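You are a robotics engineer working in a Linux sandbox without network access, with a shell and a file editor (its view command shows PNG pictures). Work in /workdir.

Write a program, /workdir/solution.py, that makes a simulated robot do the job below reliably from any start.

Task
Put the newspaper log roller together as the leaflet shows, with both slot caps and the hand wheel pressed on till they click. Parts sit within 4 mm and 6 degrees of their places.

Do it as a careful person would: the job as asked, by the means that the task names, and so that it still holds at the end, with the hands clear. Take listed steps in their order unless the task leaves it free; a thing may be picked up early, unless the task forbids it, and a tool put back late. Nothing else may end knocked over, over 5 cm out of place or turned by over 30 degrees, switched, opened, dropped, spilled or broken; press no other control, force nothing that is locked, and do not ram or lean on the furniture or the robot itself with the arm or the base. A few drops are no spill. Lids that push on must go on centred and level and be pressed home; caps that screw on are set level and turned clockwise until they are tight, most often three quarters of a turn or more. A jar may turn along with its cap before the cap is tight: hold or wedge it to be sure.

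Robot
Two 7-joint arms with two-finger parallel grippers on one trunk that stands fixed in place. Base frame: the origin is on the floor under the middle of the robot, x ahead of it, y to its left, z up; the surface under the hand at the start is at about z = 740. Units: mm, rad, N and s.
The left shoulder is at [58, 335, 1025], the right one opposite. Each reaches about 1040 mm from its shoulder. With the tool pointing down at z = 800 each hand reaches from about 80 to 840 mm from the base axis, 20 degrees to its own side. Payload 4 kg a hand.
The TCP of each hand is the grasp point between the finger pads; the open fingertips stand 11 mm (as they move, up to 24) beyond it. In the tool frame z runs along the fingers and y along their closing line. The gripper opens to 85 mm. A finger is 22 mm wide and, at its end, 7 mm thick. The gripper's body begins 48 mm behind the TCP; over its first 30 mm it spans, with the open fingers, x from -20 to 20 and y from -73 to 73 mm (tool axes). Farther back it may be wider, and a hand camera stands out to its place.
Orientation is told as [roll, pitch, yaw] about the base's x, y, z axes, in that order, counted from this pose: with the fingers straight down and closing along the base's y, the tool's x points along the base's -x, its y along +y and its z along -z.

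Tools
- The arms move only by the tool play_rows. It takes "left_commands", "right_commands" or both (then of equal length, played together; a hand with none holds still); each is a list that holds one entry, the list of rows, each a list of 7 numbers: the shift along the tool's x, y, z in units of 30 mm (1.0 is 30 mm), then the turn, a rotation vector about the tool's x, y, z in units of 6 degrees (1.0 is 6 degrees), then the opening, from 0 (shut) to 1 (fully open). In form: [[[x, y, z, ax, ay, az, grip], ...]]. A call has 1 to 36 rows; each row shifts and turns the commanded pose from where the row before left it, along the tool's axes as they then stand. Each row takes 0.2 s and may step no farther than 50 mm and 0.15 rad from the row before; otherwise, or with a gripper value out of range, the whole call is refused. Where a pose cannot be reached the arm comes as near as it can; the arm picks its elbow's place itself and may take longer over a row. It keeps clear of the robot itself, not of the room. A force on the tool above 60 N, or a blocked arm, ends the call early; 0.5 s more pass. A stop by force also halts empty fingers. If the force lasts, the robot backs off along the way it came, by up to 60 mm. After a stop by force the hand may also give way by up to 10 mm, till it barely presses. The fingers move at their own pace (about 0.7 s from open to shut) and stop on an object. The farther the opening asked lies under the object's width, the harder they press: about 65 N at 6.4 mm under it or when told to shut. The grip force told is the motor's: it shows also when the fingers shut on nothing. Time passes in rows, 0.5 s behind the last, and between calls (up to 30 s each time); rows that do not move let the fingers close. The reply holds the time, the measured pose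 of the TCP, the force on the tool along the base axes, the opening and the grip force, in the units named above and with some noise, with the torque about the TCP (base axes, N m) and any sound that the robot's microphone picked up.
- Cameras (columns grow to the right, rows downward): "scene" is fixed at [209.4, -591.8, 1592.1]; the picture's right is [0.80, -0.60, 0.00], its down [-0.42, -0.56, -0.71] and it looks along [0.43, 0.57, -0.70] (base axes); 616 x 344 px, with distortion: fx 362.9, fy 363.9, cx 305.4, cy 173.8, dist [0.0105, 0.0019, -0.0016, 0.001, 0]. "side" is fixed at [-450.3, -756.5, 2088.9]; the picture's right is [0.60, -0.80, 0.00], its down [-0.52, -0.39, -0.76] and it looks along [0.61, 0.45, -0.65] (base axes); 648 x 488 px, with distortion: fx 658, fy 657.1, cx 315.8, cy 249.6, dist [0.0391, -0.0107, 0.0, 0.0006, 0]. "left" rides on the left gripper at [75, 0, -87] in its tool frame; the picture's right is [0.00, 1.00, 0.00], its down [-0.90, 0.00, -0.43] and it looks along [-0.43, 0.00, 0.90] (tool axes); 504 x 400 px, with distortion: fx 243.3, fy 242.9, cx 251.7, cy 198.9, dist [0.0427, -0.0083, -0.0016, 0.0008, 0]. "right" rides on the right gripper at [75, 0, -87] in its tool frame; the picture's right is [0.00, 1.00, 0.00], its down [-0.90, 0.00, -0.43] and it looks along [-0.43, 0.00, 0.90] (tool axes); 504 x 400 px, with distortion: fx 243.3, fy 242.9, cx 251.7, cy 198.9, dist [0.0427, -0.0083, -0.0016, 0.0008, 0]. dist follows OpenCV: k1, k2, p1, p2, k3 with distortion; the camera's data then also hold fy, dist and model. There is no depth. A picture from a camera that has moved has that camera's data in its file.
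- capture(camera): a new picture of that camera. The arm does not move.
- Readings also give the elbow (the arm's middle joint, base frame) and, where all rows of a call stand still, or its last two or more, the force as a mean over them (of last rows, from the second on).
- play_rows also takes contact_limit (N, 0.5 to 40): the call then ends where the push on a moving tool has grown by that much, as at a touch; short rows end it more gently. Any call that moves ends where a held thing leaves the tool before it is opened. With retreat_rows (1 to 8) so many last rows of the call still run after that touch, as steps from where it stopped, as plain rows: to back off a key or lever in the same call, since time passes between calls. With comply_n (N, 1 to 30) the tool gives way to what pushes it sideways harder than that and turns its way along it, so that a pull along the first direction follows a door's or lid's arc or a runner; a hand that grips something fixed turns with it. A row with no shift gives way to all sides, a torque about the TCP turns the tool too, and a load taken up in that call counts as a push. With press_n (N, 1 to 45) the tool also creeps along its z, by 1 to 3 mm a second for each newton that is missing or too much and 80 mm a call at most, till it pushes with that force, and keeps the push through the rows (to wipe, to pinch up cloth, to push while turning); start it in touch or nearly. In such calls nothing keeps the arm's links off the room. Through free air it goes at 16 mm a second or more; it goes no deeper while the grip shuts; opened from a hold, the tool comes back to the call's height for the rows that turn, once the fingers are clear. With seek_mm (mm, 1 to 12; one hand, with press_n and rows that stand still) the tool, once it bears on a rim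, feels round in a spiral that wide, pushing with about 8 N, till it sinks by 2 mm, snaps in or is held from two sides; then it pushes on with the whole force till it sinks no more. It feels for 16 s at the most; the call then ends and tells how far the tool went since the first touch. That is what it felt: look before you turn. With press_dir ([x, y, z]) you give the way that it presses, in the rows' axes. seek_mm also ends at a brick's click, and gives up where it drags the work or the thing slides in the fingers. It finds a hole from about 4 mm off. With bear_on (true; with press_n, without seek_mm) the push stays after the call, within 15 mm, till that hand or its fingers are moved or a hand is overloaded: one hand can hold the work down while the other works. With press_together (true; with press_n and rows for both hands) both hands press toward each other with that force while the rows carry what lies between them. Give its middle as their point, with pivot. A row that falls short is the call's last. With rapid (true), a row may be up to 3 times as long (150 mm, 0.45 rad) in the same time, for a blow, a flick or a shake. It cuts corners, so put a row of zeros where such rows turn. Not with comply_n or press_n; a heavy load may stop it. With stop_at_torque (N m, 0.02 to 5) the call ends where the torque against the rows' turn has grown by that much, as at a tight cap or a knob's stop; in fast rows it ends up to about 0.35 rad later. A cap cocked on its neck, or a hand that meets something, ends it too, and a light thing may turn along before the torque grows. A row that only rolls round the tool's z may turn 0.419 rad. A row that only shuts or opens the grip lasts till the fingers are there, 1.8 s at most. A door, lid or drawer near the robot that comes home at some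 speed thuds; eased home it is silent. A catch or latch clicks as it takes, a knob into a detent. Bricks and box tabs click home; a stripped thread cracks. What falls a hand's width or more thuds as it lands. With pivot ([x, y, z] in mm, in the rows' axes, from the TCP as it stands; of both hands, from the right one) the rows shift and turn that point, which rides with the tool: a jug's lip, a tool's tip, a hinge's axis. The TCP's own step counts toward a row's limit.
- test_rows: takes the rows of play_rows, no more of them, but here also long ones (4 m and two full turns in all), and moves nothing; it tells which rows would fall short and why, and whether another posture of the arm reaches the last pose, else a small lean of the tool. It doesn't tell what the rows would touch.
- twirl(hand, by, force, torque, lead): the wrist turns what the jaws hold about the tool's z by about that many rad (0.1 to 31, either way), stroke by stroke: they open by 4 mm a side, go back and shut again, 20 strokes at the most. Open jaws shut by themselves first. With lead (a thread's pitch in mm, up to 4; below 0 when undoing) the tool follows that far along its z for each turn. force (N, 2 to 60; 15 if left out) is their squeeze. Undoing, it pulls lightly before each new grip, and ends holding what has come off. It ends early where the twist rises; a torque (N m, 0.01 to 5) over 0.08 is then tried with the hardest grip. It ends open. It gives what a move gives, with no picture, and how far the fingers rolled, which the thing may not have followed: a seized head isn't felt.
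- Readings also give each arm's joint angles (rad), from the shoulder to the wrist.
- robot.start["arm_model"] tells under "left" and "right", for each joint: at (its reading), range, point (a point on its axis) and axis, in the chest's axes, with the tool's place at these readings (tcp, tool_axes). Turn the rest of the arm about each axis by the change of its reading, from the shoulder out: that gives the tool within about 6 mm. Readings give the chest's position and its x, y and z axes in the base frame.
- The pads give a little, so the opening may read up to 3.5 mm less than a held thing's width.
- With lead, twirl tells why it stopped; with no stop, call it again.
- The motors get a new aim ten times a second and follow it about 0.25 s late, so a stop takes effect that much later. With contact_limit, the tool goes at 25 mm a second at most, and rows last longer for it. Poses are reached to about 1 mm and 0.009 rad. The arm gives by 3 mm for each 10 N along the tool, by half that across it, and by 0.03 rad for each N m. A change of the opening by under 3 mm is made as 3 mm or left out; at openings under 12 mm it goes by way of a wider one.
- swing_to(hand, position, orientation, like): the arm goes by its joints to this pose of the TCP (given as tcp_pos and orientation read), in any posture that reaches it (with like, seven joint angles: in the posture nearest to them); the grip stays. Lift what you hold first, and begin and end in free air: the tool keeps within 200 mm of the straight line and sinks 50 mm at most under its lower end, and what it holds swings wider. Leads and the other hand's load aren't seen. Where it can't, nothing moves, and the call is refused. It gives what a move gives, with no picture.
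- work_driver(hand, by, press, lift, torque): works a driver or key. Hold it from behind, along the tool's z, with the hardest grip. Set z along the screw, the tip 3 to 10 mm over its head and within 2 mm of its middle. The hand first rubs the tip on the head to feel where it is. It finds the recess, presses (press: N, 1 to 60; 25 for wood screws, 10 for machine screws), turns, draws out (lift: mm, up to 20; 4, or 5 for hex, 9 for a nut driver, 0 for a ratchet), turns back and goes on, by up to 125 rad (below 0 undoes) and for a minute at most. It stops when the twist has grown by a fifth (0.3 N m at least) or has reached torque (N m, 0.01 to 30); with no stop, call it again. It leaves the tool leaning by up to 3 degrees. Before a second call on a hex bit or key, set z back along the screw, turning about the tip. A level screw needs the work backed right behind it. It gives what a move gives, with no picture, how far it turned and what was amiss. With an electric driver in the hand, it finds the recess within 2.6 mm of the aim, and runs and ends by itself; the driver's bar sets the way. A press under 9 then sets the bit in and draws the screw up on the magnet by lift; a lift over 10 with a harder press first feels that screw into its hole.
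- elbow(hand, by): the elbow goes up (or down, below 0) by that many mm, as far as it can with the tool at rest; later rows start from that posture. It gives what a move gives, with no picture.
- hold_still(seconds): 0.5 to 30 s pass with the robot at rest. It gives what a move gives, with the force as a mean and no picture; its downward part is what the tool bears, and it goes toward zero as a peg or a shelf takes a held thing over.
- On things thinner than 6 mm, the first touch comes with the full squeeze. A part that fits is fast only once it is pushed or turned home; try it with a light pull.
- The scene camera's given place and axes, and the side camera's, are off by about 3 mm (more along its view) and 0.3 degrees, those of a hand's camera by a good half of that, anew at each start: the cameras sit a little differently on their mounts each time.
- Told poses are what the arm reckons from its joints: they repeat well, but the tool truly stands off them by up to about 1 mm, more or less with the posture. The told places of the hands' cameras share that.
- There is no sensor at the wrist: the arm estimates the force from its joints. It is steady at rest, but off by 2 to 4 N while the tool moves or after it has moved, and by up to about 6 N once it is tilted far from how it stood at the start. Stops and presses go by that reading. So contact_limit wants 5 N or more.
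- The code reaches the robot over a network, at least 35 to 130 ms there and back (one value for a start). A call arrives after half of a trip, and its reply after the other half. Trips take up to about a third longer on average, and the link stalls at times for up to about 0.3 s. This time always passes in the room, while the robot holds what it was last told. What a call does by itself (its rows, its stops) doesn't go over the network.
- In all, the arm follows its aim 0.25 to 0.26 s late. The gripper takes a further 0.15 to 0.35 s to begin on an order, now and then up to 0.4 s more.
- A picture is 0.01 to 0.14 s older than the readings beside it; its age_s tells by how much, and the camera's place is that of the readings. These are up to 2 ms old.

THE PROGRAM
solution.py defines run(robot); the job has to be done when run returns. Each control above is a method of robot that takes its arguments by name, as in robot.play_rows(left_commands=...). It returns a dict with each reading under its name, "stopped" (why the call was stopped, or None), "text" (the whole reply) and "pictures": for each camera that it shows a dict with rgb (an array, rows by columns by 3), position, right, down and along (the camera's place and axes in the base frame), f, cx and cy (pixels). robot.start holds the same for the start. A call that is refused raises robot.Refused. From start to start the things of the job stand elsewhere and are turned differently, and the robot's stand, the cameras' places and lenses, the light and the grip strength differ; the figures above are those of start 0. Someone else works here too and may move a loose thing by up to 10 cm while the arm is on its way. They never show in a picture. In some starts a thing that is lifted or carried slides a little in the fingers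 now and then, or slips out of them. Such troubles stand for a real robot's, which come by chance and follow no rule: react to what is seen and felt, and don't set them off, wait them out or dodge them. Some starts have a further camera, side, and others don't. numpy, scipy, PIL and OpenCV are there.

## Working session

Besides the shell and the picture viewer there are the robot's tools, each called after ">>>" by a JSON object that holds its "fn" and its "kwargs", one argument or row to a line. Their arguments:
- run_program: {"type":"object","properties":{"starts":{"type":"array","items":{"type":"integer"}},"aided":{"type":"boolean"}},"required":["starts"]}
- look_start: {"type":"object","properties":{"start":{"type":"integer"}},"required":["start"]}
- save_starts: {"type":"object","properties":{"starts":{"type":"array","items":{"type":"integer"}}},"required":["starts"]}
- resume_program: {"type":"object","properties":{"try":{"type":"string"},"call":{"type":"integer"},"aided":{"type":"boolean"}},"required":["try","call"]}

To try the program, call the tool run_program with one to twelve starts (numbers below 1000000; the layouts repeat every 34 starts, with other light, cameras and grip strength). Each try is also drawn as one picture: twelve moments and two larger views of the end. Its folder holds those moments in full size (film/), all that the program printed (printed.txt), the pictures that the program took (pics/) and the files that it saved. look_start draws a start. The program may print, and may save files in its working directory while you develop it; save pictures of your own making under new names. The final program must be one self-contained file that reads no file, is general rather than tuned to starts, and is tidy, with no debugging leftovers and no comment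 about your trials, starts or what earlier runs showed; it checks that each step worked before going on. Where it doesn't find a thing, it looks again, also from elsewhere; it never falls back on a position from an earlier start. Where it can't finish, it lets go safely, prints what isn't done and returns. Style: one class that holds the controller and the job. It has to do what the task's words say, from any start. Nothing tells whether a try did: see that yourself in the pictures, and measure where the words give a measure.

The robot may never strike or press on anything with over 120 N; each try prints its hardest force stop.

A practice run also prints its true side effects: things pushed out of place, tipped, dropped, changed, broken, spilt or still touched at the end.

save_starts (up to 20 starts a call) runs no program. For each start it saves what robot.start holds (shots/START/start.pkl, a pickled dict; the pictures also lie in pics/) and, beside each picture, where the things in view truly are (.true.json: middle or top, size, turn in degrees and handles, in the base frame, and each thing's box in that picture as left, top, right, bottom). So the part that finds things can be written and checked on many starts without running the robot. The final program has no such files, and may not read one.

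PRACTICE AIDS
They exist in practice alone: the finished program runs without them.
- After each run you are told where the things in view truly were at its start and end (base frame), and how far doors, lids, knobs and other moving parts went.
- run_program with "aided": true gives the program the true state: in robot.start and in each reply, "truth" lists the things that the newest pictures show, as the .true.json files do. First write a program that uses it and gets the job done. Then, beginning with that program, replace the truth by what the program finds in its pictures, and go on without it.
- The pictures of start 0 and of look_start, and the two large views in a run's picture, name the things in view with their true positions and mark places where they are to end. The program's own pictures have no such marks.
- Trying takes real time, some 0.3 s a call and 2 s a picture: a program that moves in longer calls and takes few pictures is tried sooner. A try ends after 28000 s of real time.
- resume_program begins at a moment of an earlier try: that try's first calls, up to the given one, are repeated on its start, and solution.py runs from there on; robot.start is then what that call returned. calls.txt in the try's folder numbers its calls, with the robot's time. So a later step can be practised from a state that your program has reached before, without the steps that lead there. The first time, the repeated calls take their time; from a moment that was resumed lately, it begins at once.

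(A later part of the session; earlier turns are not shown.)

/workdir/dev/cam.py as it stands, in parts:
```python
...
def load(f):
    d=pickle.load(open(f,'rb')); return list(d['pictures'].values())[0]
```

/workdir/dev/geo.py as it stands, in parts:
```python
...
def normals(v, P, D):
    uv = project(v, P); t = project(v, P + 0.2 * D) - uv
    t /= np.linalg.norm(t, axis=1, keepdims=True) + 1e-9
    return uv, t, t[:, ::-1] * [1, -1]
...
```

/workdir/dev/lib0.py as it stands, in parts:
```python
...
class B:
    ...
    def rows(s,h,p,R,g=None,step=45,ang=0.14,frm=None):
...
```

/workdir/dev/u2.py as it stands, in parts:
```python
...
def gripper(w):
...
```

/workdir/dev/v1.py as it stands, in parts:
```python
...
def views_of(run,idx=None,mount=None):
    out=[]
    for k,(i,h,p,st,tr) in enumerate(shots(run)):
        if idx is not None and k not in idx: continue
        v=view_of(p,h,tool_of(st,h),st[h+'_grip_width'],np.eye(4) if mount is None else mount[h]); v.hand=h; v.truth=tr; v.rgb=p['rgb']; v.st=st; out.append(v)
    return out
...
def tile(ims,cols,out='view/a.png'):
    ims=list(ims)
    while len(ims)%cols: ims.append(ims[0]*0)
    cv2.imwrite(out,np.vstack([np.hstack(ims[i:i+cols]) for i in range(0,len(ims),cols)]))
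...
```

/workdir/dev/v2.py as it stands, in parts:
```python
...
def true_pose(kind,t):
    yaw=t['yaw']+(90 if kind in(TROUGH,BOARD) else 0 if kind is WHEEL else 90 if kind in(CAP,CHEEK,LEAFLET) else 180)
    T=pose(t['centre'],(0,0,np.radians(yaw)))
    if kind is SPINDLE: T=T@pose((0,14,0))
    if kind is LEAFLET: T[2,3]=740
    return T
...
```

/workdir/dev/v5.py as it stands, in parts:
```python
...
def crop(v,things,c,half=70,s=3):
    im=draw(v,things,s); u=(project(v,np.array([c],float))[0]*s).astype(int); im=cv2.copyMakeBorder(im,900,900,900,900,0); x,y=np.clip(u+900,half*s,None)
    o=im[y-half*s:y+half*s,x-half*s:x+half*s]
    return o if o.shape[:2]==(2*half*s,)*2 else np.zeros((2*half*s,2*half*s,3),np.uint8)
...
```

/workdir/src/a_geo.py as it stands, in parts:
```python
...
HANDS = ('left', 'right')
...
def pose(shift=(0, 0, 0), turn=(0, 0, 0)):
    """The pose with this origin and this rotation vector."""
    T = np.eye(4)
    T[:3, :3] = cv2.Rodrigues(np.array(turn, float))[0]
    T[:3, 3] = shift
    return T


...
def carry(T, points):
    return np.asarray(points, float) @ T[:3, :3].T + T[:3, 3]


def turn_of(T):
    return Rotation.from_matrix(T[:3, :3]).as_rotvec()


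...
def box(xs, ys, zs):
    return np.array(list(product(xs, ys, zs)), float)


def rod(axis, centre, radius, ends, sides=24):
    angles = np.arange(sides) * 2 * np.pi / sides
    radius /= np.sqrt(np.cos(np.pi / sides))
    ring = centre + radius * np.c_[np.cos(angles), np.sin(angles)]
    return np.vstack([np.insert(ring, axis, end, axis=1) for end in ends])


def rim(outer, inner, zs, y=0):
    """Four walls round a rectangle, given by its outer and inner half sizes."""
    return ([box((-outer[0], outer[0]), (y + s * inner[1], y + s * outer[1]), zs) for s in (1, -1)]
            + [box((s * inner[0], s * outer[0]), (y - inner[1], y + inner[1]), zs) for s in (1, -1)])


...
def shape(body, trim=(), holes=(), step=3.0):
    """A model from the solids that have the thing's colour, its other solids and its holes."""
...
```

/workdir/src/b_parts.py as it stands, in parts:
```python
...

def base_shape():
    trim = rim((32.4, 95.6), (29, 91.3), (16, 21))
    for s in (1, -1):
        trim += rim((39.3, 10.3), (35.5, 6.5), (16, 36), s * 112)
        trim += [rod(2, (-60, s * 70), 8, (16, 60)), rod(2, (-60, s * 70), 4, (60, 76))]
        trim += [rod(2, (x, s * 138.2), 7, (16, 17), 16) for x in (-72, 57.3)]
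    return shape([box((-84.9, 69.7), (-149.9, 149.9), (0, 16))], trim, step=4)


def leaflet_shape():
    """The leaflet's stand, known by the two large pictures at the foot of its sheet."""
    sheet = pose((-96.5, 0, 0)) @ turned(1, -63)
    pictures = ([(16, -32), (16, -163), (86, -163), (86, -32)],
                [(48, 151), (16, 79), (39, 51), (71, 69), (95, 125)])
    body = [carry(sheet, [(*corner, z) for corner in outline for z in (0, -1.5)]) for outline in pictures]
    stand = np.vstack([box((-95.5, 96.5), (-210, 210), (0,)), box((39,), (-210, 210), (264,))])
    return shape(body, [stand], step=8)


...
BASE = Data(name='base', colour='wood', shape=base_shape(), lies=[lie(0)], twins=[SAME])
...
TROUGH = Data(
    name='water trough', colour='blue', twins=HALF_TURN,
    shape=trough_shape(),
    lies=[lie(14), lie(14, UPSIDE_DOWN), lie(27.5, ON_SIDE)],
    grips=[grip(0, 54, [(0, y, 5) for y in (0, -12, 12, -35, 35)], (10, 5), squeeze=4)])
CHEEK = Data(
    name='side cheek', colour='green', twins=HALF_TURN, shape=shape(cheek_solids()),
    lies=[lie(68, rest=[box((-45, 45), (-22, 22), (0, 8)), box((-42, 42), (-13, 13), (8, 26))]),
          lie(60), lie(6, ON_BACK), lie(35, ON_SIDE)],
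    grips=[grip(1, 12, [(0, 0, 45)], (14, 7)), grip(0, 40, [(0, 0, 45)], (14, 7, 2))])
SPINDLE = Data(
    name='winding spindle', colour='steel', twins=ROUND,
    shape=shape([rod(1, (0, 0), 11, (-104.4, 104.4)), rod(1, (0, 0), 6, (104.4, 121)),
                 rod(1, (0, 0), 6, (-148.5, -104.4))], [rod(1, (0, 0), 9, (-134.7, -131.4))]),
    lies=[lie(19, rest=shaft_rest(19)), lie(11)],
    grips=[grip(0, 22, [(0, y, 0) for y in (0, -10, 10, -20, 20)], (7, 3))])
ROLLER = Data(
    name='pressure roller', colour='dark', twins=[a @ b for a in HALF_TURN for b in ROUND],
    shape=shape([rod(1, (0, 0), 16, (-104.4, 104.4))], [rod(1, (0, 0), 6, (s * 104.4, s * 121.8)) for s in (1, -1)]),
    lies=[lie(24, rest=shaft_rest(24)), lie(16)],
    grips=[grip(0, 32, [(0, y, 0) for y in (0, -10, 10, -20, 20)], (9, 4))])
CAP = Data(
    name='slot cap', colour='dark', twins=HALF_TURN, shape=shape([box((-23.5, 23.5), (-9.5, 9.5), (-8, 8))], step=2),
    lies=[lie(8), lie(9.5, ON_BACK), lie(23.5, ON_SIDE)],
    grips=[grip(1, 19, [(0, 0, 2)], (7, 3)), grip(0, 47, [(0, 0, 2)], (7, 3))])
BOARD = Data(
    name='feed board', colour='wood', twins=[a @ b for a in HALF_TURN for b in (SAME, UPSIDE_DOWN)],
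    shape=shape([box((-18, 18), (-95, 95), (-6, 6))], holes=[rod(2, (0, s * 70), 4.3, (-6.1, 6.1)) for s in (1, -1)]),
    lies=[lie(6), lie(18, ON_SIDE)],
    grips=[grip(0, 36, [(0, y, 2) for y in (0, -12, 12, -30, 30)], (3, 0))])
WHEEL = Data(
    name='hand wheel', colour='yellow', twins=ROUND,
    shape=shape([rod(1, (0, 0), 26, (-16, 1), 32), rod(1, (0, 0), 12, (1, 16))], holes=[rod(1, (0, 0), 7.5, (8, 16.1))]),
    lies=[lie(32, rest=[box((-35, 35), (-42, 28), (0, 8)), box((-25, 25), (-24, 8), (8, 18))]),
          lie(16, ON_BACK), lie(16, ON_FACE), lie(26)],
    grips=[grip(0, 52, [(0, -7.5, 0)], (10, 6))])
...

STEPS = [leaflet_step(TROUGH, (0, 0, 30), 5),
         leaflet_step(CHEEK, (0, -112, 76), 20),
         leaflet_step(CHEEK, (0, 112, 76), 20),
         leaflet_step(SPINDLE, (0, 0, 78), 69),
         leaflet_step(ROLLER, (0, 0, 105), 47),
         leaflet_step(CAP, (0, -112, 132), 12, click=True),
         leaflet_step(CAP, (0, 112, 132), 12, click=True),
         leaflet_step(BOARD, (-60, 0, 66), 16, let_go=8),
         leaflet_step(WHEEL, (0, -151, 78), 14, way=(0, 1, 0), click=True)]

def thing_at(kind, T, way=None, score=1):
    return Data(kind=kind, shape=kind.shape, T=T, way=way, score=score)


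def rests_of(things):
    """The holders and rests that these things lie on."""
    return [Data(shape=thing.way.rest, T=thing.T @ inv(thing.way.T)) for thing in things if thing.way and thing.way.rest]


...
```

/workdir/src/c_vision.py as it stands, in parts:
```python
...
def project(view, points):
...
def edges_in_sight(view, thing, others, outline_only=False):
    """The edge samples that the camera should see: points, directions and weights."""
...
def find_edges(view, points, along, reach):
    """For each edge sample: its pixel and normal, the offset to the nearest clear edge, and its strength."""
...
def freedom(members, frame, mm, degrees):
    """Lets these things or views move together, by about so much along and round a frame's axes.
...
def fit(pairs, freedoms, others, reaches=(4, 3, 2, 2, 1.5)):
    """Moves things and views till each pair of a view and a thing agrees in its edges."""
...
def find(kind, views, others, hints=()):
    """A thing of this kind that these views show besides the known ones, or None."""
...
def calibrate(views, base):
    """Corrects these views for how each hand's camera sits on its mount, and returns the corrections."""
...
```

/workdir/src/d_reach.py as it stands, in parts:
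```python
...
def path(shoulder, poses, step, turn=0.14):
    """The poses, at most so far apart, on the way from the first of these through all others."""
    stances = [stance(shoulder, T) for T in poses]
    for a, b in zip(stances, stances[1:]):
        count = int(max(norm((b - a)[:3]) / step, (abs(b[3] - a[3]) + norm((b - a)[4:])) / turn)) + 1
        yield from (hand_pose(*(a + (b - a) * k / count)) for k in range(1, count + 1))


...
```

View /workdir/view/a.png

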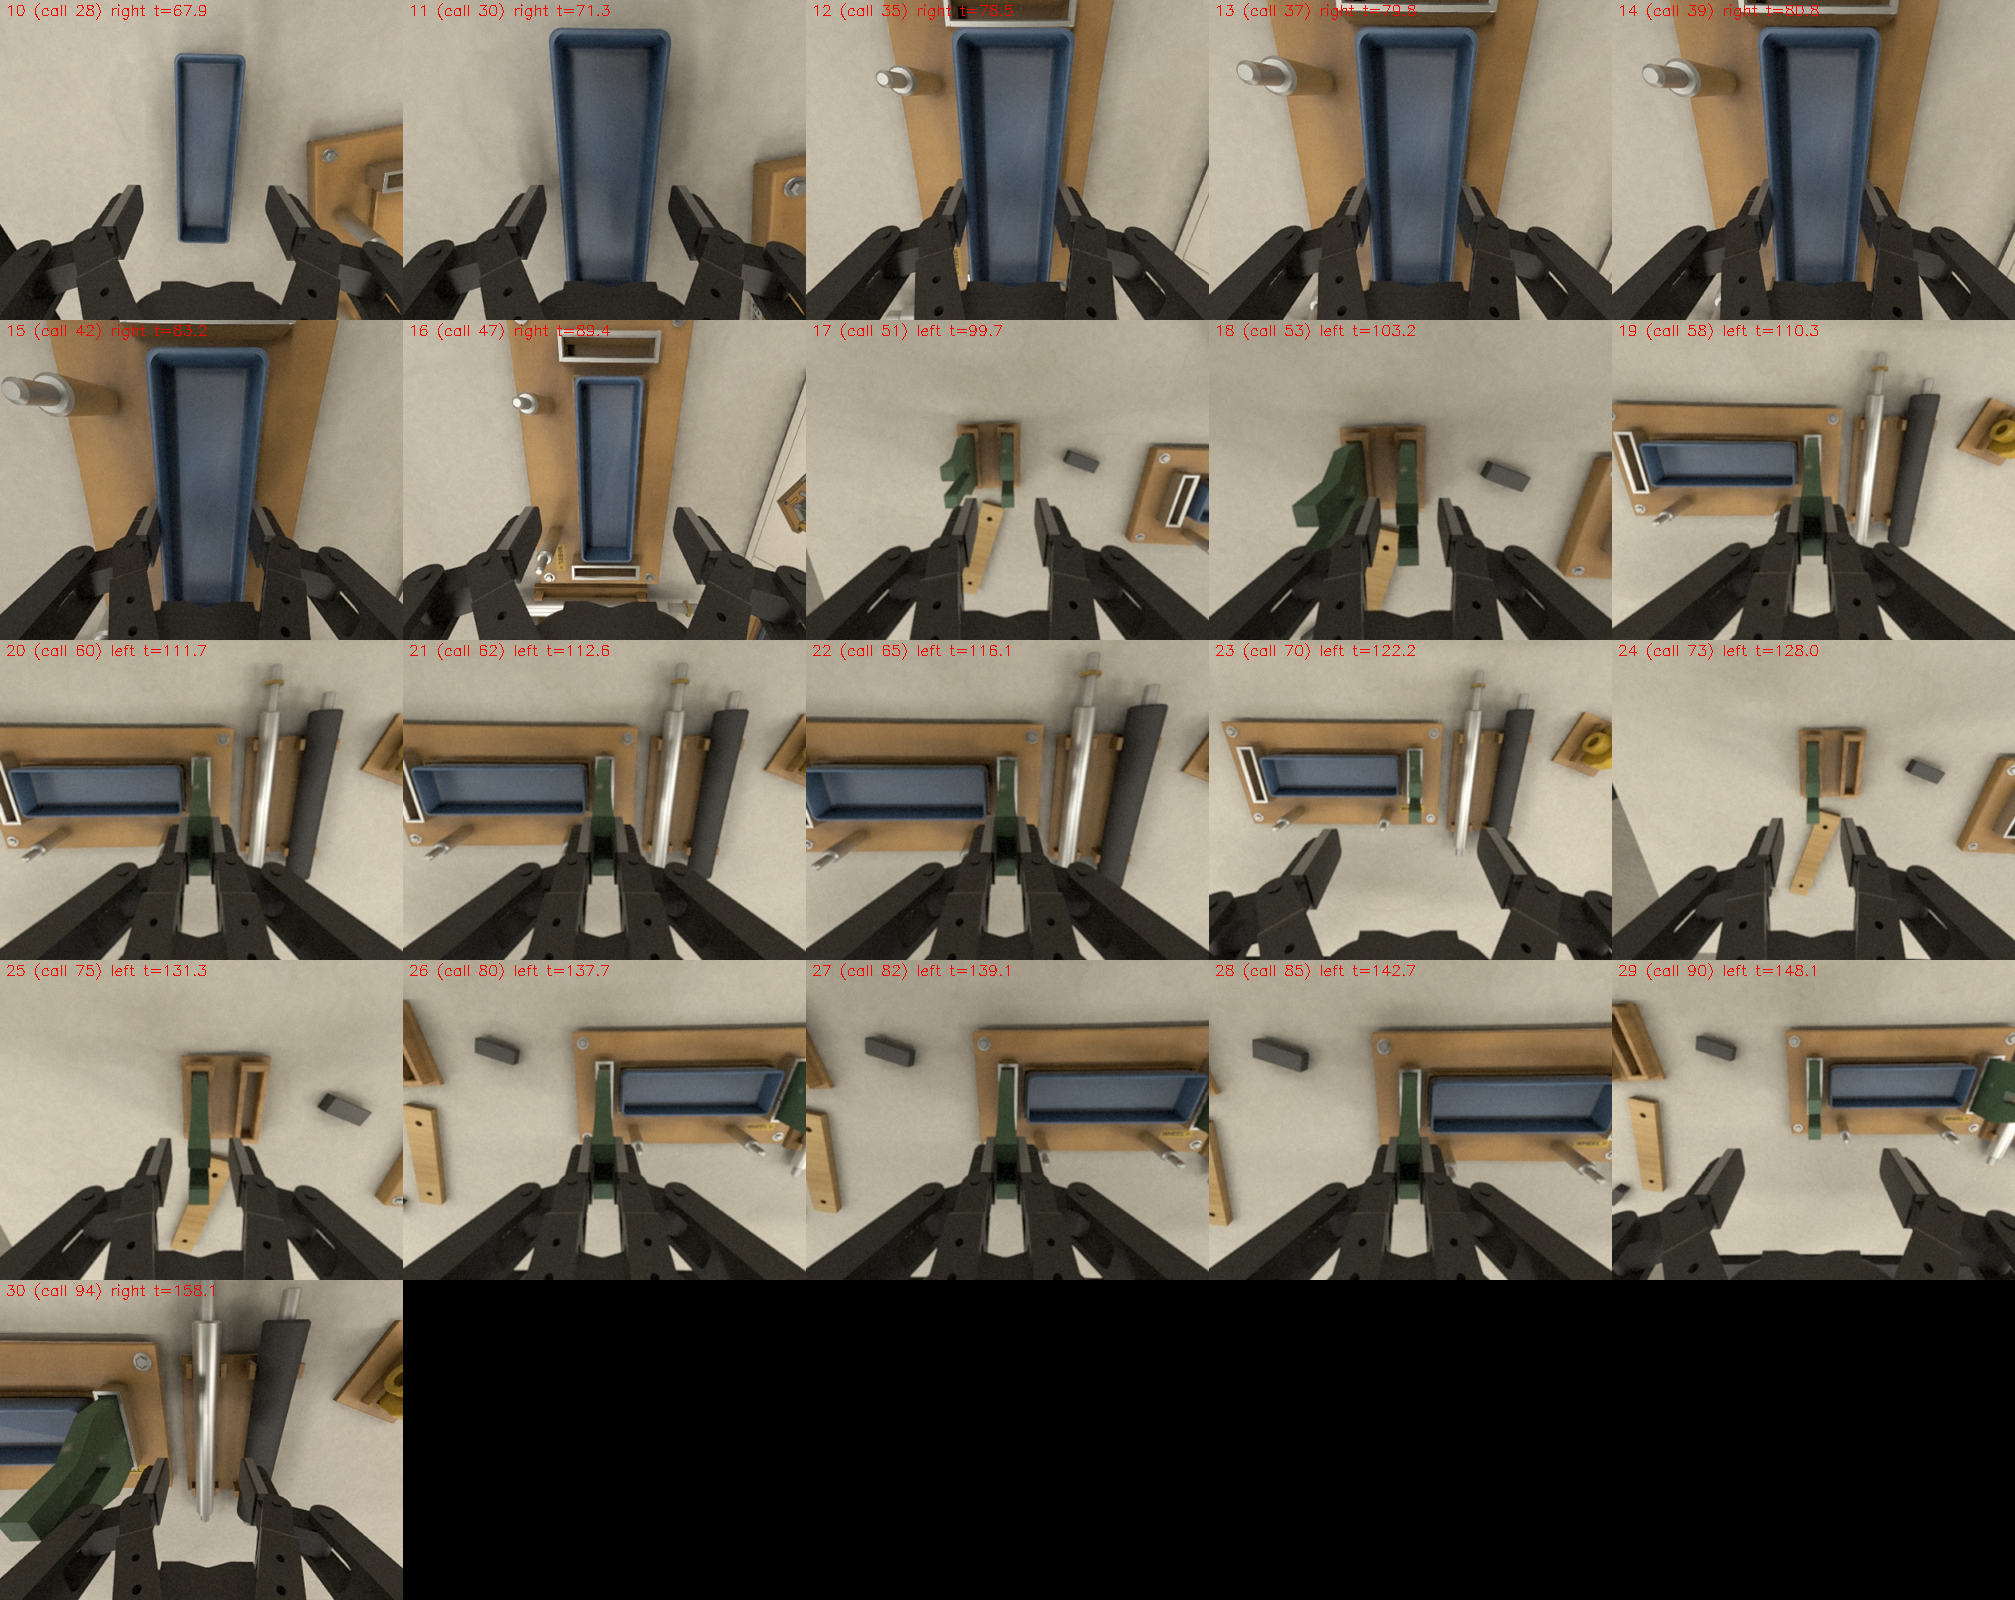

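```bash
cd /workdir && cat > dev/v8.py <<'E'
from v2 import *
np.set_printoptions(suppress=True,precision=2,linewidth=200)
KINDS={k.name:k for k in (TROUGH,CHEEK,WHEEL,ROLLER,SPINDLE,BOARD,CAP)}
if __name__=='__main__':
  for s in (0,1,2,4,5,13,15,17,25,27,28,30):
    vs=views_of(f'runs/010_start{s}'); truth={(t['name'],tuple(t['centre'])):t for v in vs for t in v.truth}.values()
    base=find(BASE,vs[2:4],[]); m=calibrate(vs,base)
    parts=[thing_at(KINDS[t['name']],true_pose(KINDS[t['name']],t),KINDS[t['name']].lies[0]) for t in truth if t['name'] in KINDS and t['name']!='winding spindle']
    own={h:[v for v in vs if v.hand==h] for h in HANDS}
    allt=parts+[base]+rests_of(parts)
    fr=[freedom(own[h],None,(2,2,4),.3) for h in HANDS]+[freedom([base],base.T,(5,5,5),(0,0,2))]+[freedom([p],p.T,(.05,.05,0),(0,0,.3)) for p in parts]+[freedom([v],None,.4,.03) for v in vs]
    mv=fit([(v,t) for v in vs for t in parts+[base]],fr,allt,(3,3,2,2,1.5,1.5))
    print(s,'base',base.T[:3,3],np.degrees(turn_of(base.T)[2]).round(2),'mount change',mv[0,:3],np.degrees(mv[0,3:]),mv[1,:3],np.degrees(mv[1,3:]))
E
OMP_NUM_THREADS=1 python3 dev/v8.py
```

```text
0 base [640.56   0.03 741.65] 0.02 mount change [ 0.29  1.13 -1.4 ] [-0.06  0.05  0.08] [-1.07 -0.56 -1.71] [-0.33  0.23 -0.04]
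1 base [640.01  -0.05 741.25] 0.04 mount change [ 0.88  0.86 -2.08] [ 0.03 -0.19  0.01] [ 0.19  0.68 -0.74] [ 0.01 -0.09  0.03]
2 base [639.55 -99.78 741.11] -0.05 mount change [ 0.76  0.76 -1.57] [-0.13 -0.09 -0.08] [-0.67  1.01 -0.88] [-0.01  0.09 -0.12]
4 base [640.13   0.21 741.49] -0.03 mount change [ 0.65  1.47 -0.88] [ 0.04 -0.01  0.04] [-0.1   0.53 -0.76] [-0.13 -0.03  0.04]
5 base [689.66  50.17 741.21] -0.03 mount change [ 0.39  0.83 -1.11] [ 0.01 -0.11 -0.04] [-0.79  0.3  -1.28] [-0.01  0.03 -0.07]
13 base [689.71 -49.64 741.08] 0.03 mount change [ 0.1   0.59 -0.97] [ 0.14  0.01 -0.03] [ 0.41  0.71 -0.88] [ 0.14 -0.   -0.03]
15 base [689.68  49.93 741.5 ] -0.03 mount change [ 0.15  0.27 -1.1 ] [-0.04  0.02 -0.  ] [-0.07  0.38 -1.35] [-0.01  0.01 -0.04]
17 base [639.77  -0.36 741.3 ] 0.05 mount change [ 0.95  0.84 -1.24] [ 0.22 -0.15 -0.05] [ 0.95 -0.14 -0.98] [ 0.03 -0.23 -0.08]
25 base [639.59 -99.88 741.24] 0.01 mount change [ 0.57  0.56 -1.71] [ 0.14 -0.1  -0.05] [-0.54  1.01 -0.35] [0.2  0.07 0.01]
27 base [689.96 100.02 741.45] 0.04 mount change [ 0.5   0.25 -1.27] [0.03 0.02 0.03] [ 0.53  0.99 -1.41] [0.07 0.01 0.04]
28 base [689.61 -99.98 741.35] -0.03 mount change [-0.55  0.79 -1.37] [ 0.13  0.07 -0.  ] [ 0.4   0.91 -1.21] [ 0.13 -0.01  0.03]
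30 base [639.47  50.42 741.44] -0.03 mount change [ 0.21  0.51 -1.12] [ 0.02  0.05 -0.  ] [ 0.1   0.89 -1.15] [ 0.07  0.03 -0.  ]
```

```bash
cd /workdir && python3 - <<'E'
p='src/b_parts.py'; s=open(p).read()
old=s[s.index('def base_shape():'):s.index('def leaflet_shape')]
new='''def base_shape():
    trim = rim((32, 95), (29, 92), (18, 23))
    for s in (1, -1):
        trim += rim((39.3, 10.3), (35.5, 6.5), (18, 38), s * 112)
        trim += [rod(2, (-60, s * 70), 8, (18, 62)), rod(2, (-60, s * 70), 4, (62, 78))]
        trim += [rod(2, (x, s * 138), 7, (18, 19), 16) for x in (-72.5, 57.5)]
    return shape([box((-85, 70), (-150, 150), (0, 18))], trim, step=4)


'''
s=s.replace(old,new)
for a,b in (("(0, 0, 30), 5","(0, 0, 32), 5"),("112, 76)","112, 78)"),("(0, 0, 78), 69","(0, 0, 80), 69"),("(0, 0, 105)","(0, 0, 107)"),("112, 132)","112, 134)"),("(-60, 0, 66)","(-60, 0, 68)"),("(0, -151, 78)","(0, -151, 80)")):
    assert a in s; s=s.replace(a,b)
open(p,'w').write(s)
E
cat > dev/v9.py <<'E'
# face-offset fit of the models against truth
from v8 import *
def true_things(v):
    out=[]
    for t in v.truth:
        if t['name'] in KINDS:
            k=KINDS[t['name']]; T=true_pose(k,t); on=abs(T[2,3]-740-k.lies[0].T[2,3])<.6
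            if t['tilt'] in (0,90): out.append(thing_at(k,T,k.lies[0] if on else None))
    return out
def face_fit(kind,data,minw=15):
    ids={}; rows=[]
    for v,th,allt in data:
        P,al,w=edges_in_sight(v,th,allt)
        if len(P)<3: continue
        L=carry(inv(th.T),P); j=np.array([norm(th.shape.points-l,axis=1).argmin() for l in L])
        px,n,off,st=find_edges(v,P,al,2.5); w=w*np.clip((st-2.5)/10,0,1)/(1+(off/1.2)**2)**2
        sl=np.column_stack([((project(v,P+d)-px)*n).sum(1)/.01 for d in .01*np.eye(3)])@th.T[:3,:3]
        for k,i in enumerate(j):
            n1,n2=th.shape.normals[0][i],th.shape.normals[1][i]
            if th.shape.smooth[i] or abs(n1).max()<.85 or abs(n2).max()<.85: continue
            D=np.linalg.pinv(np.array([n1,n2])); key=lambda n:(tuple(np.round(n,1)+0),round(float(n@L[k]),1))
            rows.append((ids.setdefault(key(n1),len(ids)),ids.setdefault(key(n2),len(ids)),sl[k]@D[:,0],sl[k]@D[:,1],off[k],w[k]))
    H=np.eye(len(ids))*.5; g=np.zeros(len(ids))
    for a,b,ja,jb,o,w in rows:
        H[np.ix_([a,b],[a,b])]+=w*np.outer([ja,jb],[ja,jb]); g[[a,b]]+=w*o*np.array([ja,jb])
    x=np.linalg.solve(H,g); sd=np.sqrt(np.diag(inv(H)))
    print(kind.name,' '.join(f'{"".join(("-" if c<0 else "+")+a for c,a in zip(k[0],"xyz") if abs(c)>.25)}@{k[1]}:{x[i]:+.1f}' for k,i in sorted(ids.items()) if sd[i]<.2))
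def prepare(run,bpos,idx=None):
    vs=views_of(run); base=find(BASE,vs[2:4],[]); calibrate(vs,base) if False else None
    m=calibrate(vs[:10],base)
    for v in vs[10:]: v.T=v.T@m[v.hand]
    print('base',base.T[:3,3],m['left'][:3,3],m['right'][:3,3])
    return vs
if __name__=='__main__':
    run=sys.argv[1]; vs=prepare(run,None); base=thing_at(BASE,pose((*eval(sys.argv[2]),740))); data=[]
    for k,v in enumerate(vs):
        tt=true_things(v); allt=tt+[base]+rests_of(tt); v.allt=allt; v.tt=tt
        mv=fit([(v,t) for t in tt+[base] if (t.way or t is base) and t.kind is not SPINDLE],[freedom([v],None,.5,.05)],allt,(3,2,2))
        if k>=10: data+=[(v,t,allt) for t in tt+[base] if t.way or t is base]
    for kind in (BASE,TROUGH,CHEEK,CAP,BOARD): face_fit(kind,[d for d in data if d[1].kind is kind])
    from v5 import crop
    tile([crop(vs[i],vs[i].allt,min(vs[i].tt,key=lambda t:norm(t.T[:3,3]-vs[i].gripper.T[:3,3])).T[:3,3]+[0,0,25],95,4) for i in eval(sys.argv[3])],3)
E
OMP_NUM_THREADS=1 python3 dev/v9.py runs/012_start30 640,50 18,21,27,25,30,13
```

```text
base [639.63  51.18 740.  ] [ 1.05  0.31 -0.27] [-1.53  1.05 -3.26]
base -x@-35.5:-0.1 -x@-29.0:+0.3 -x@32.0:+0.1 -x@39.3:+0.0 -x@85.0:-0.2 -y@-118.5:-0.1 -y@-101.7:-0.1 -y@-92.0:-0.1 -y@122.3:+0.0 -y@150.0:-0.5 -z@0.0:-0.5 +z@18.0:-0.7 +z@19.0:-0.0 +z@23.0:+0.0 +z@38.0:-0.1 +y@-101.7:+0.3 +y@95.0:+0.0 +y@105.5:+0.0 +y@122.3:+0.4 +y@150.0:+0.2 +x@-29.0:-0.2 +x@32.0:-0.2 +x@39.3:-0.0 +x@70.0:-0.0
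water trough -x@25.0:+0.1 -x@26.6:+0.3 +y@88.0:+0.1 +y@89.6:+0.2
side cheek -y@6.0:-0.2 +z@60.0:-0.2 +y@6.0:+0.1 +x@-6.3:-0.3 +x@20.0:-0.1 +x@35.0:-0.0
slot cap -x@23.5:-0.6 -y@9.5:-0.0 +z@8.0:-0.3 +y@9.5:-0.7 +x@23.5:-0.6
feed board -x@18.0:-0.0 -z@6.0:-0.1 +z@6.0:-0.0 +y@95.0:-0.3 +x@18.0:+0.0
```

View /workdir/view/a.png

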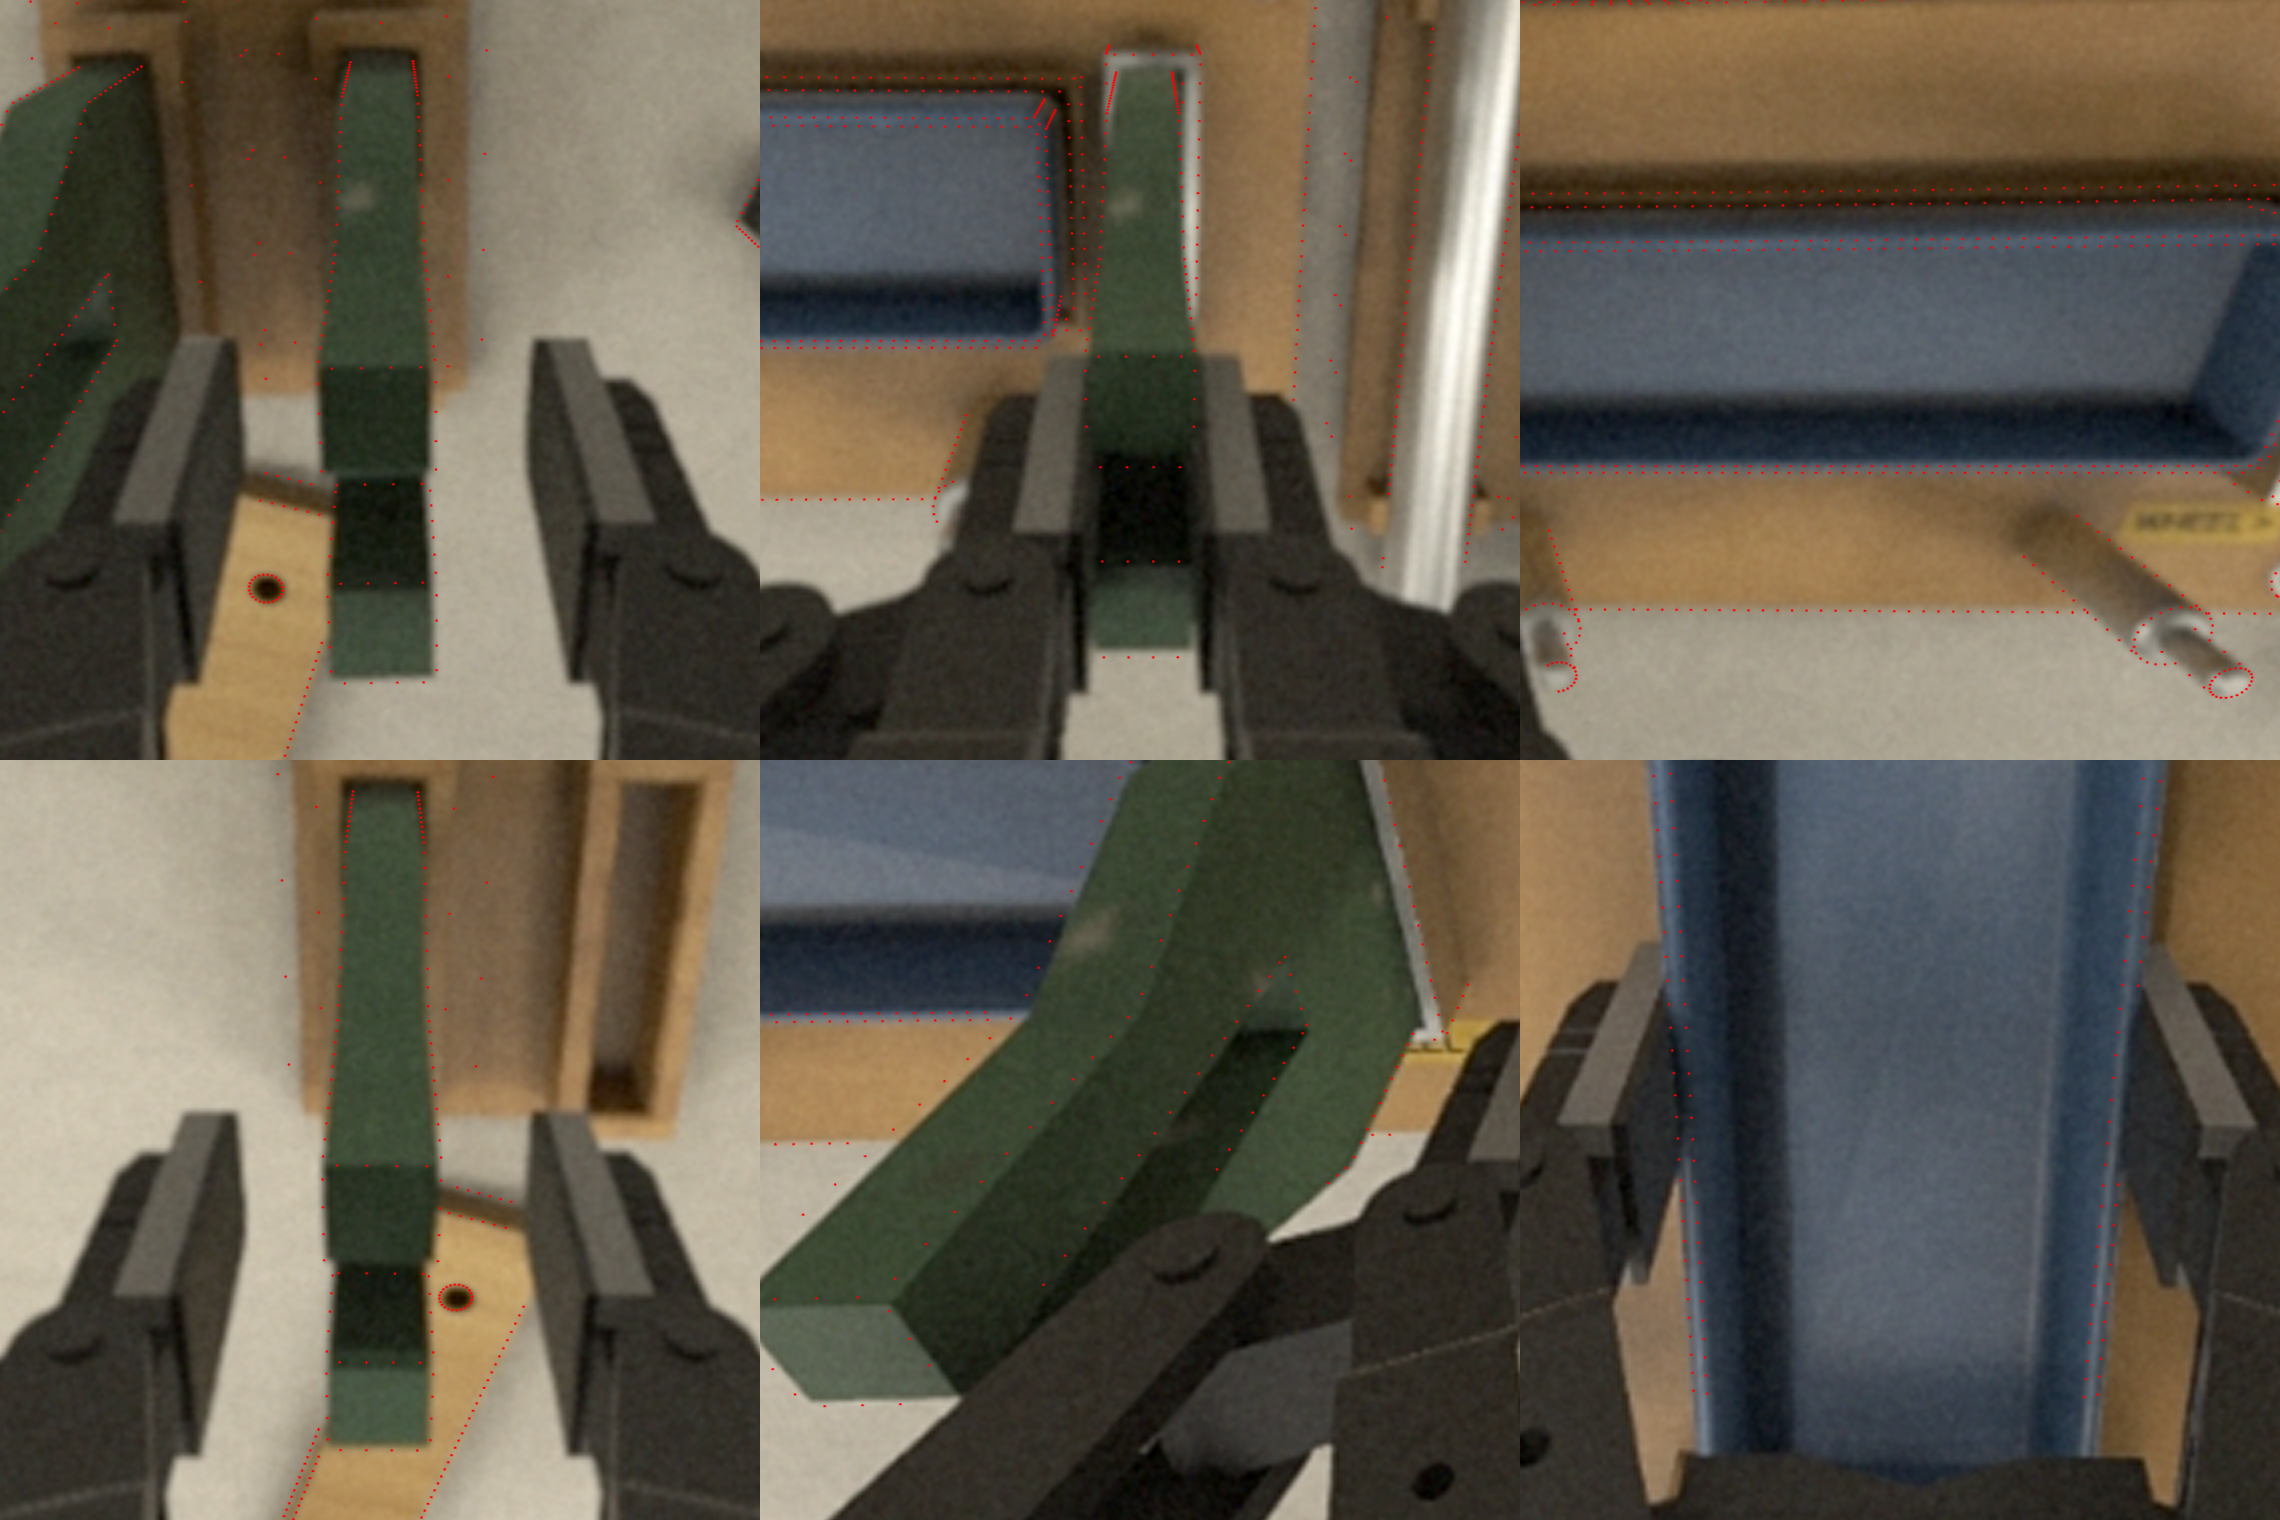

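```bash
cd /workdir && cat > /tmp/t.py <<'E'
import sys; sys.path.insert(0,'/workdir/dev')
from v9 import *
sh=CHEEK.shape; i=np.flatnonzero((sh.points[:,2]<-59.9)&(sh.points[:,0]>34.9)); print(sh.points[i],sh.smooth[i],sh.normals[0][i],sh.normals[1][i])
vs=prepare('runs/012_start30',None); v=vs[21]; tt=true_things(v); print([ (t['name'],t['centre'],t['tilt']) for t in v.truth if 'cheek' in t['name']], v.gripper.T[:3,3])
ims=[]
import pickle
for f in ('007_start30/ch_side','007_start30/ch_side2','007_start30/ch_side3','007_start30/cap_under'):
    r=pickle.load(open(f'runs/{f}.pkl','rb')); p=list(r['pictures'].values())[0]
    ims.append((255*(cv2.resize(p['rgb'][...,::-1],None,fx=2,fy=2,interpolation=cv2.INTER_CUBIC)/255)**.6).astype(np.uint8))
tile(ims,2)
E
python3 /tmp/t.py
```

```text
[[ 35.    4.5 -60. ]
 [ 35.    1.5 -60. ]
 [ 35.   -1.5 -60. ]
 [ 35.   -4.5 -60. ]] [False False False False] [[-0. -0. -1.]
 [-0. -0. -1.]
 [-0. -0. -1.]
 [-0. -0. -1.]] [[ 1. -0. -0.]
 [ 1. -0. -0.]
 [ 1. -0. -0.]
 [ 1. -0. -0.]]
base [639.63  51.18 740.  ] [ 1.05  0.31 -0.27] [-1.53  1.05 -3.26]
[('side cheek', [686.0, 456.0, 808.0], 0), ('side cheek', [641.0, -60.0, 837.0], 0)] [639.4 -60.4 898.7]
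```

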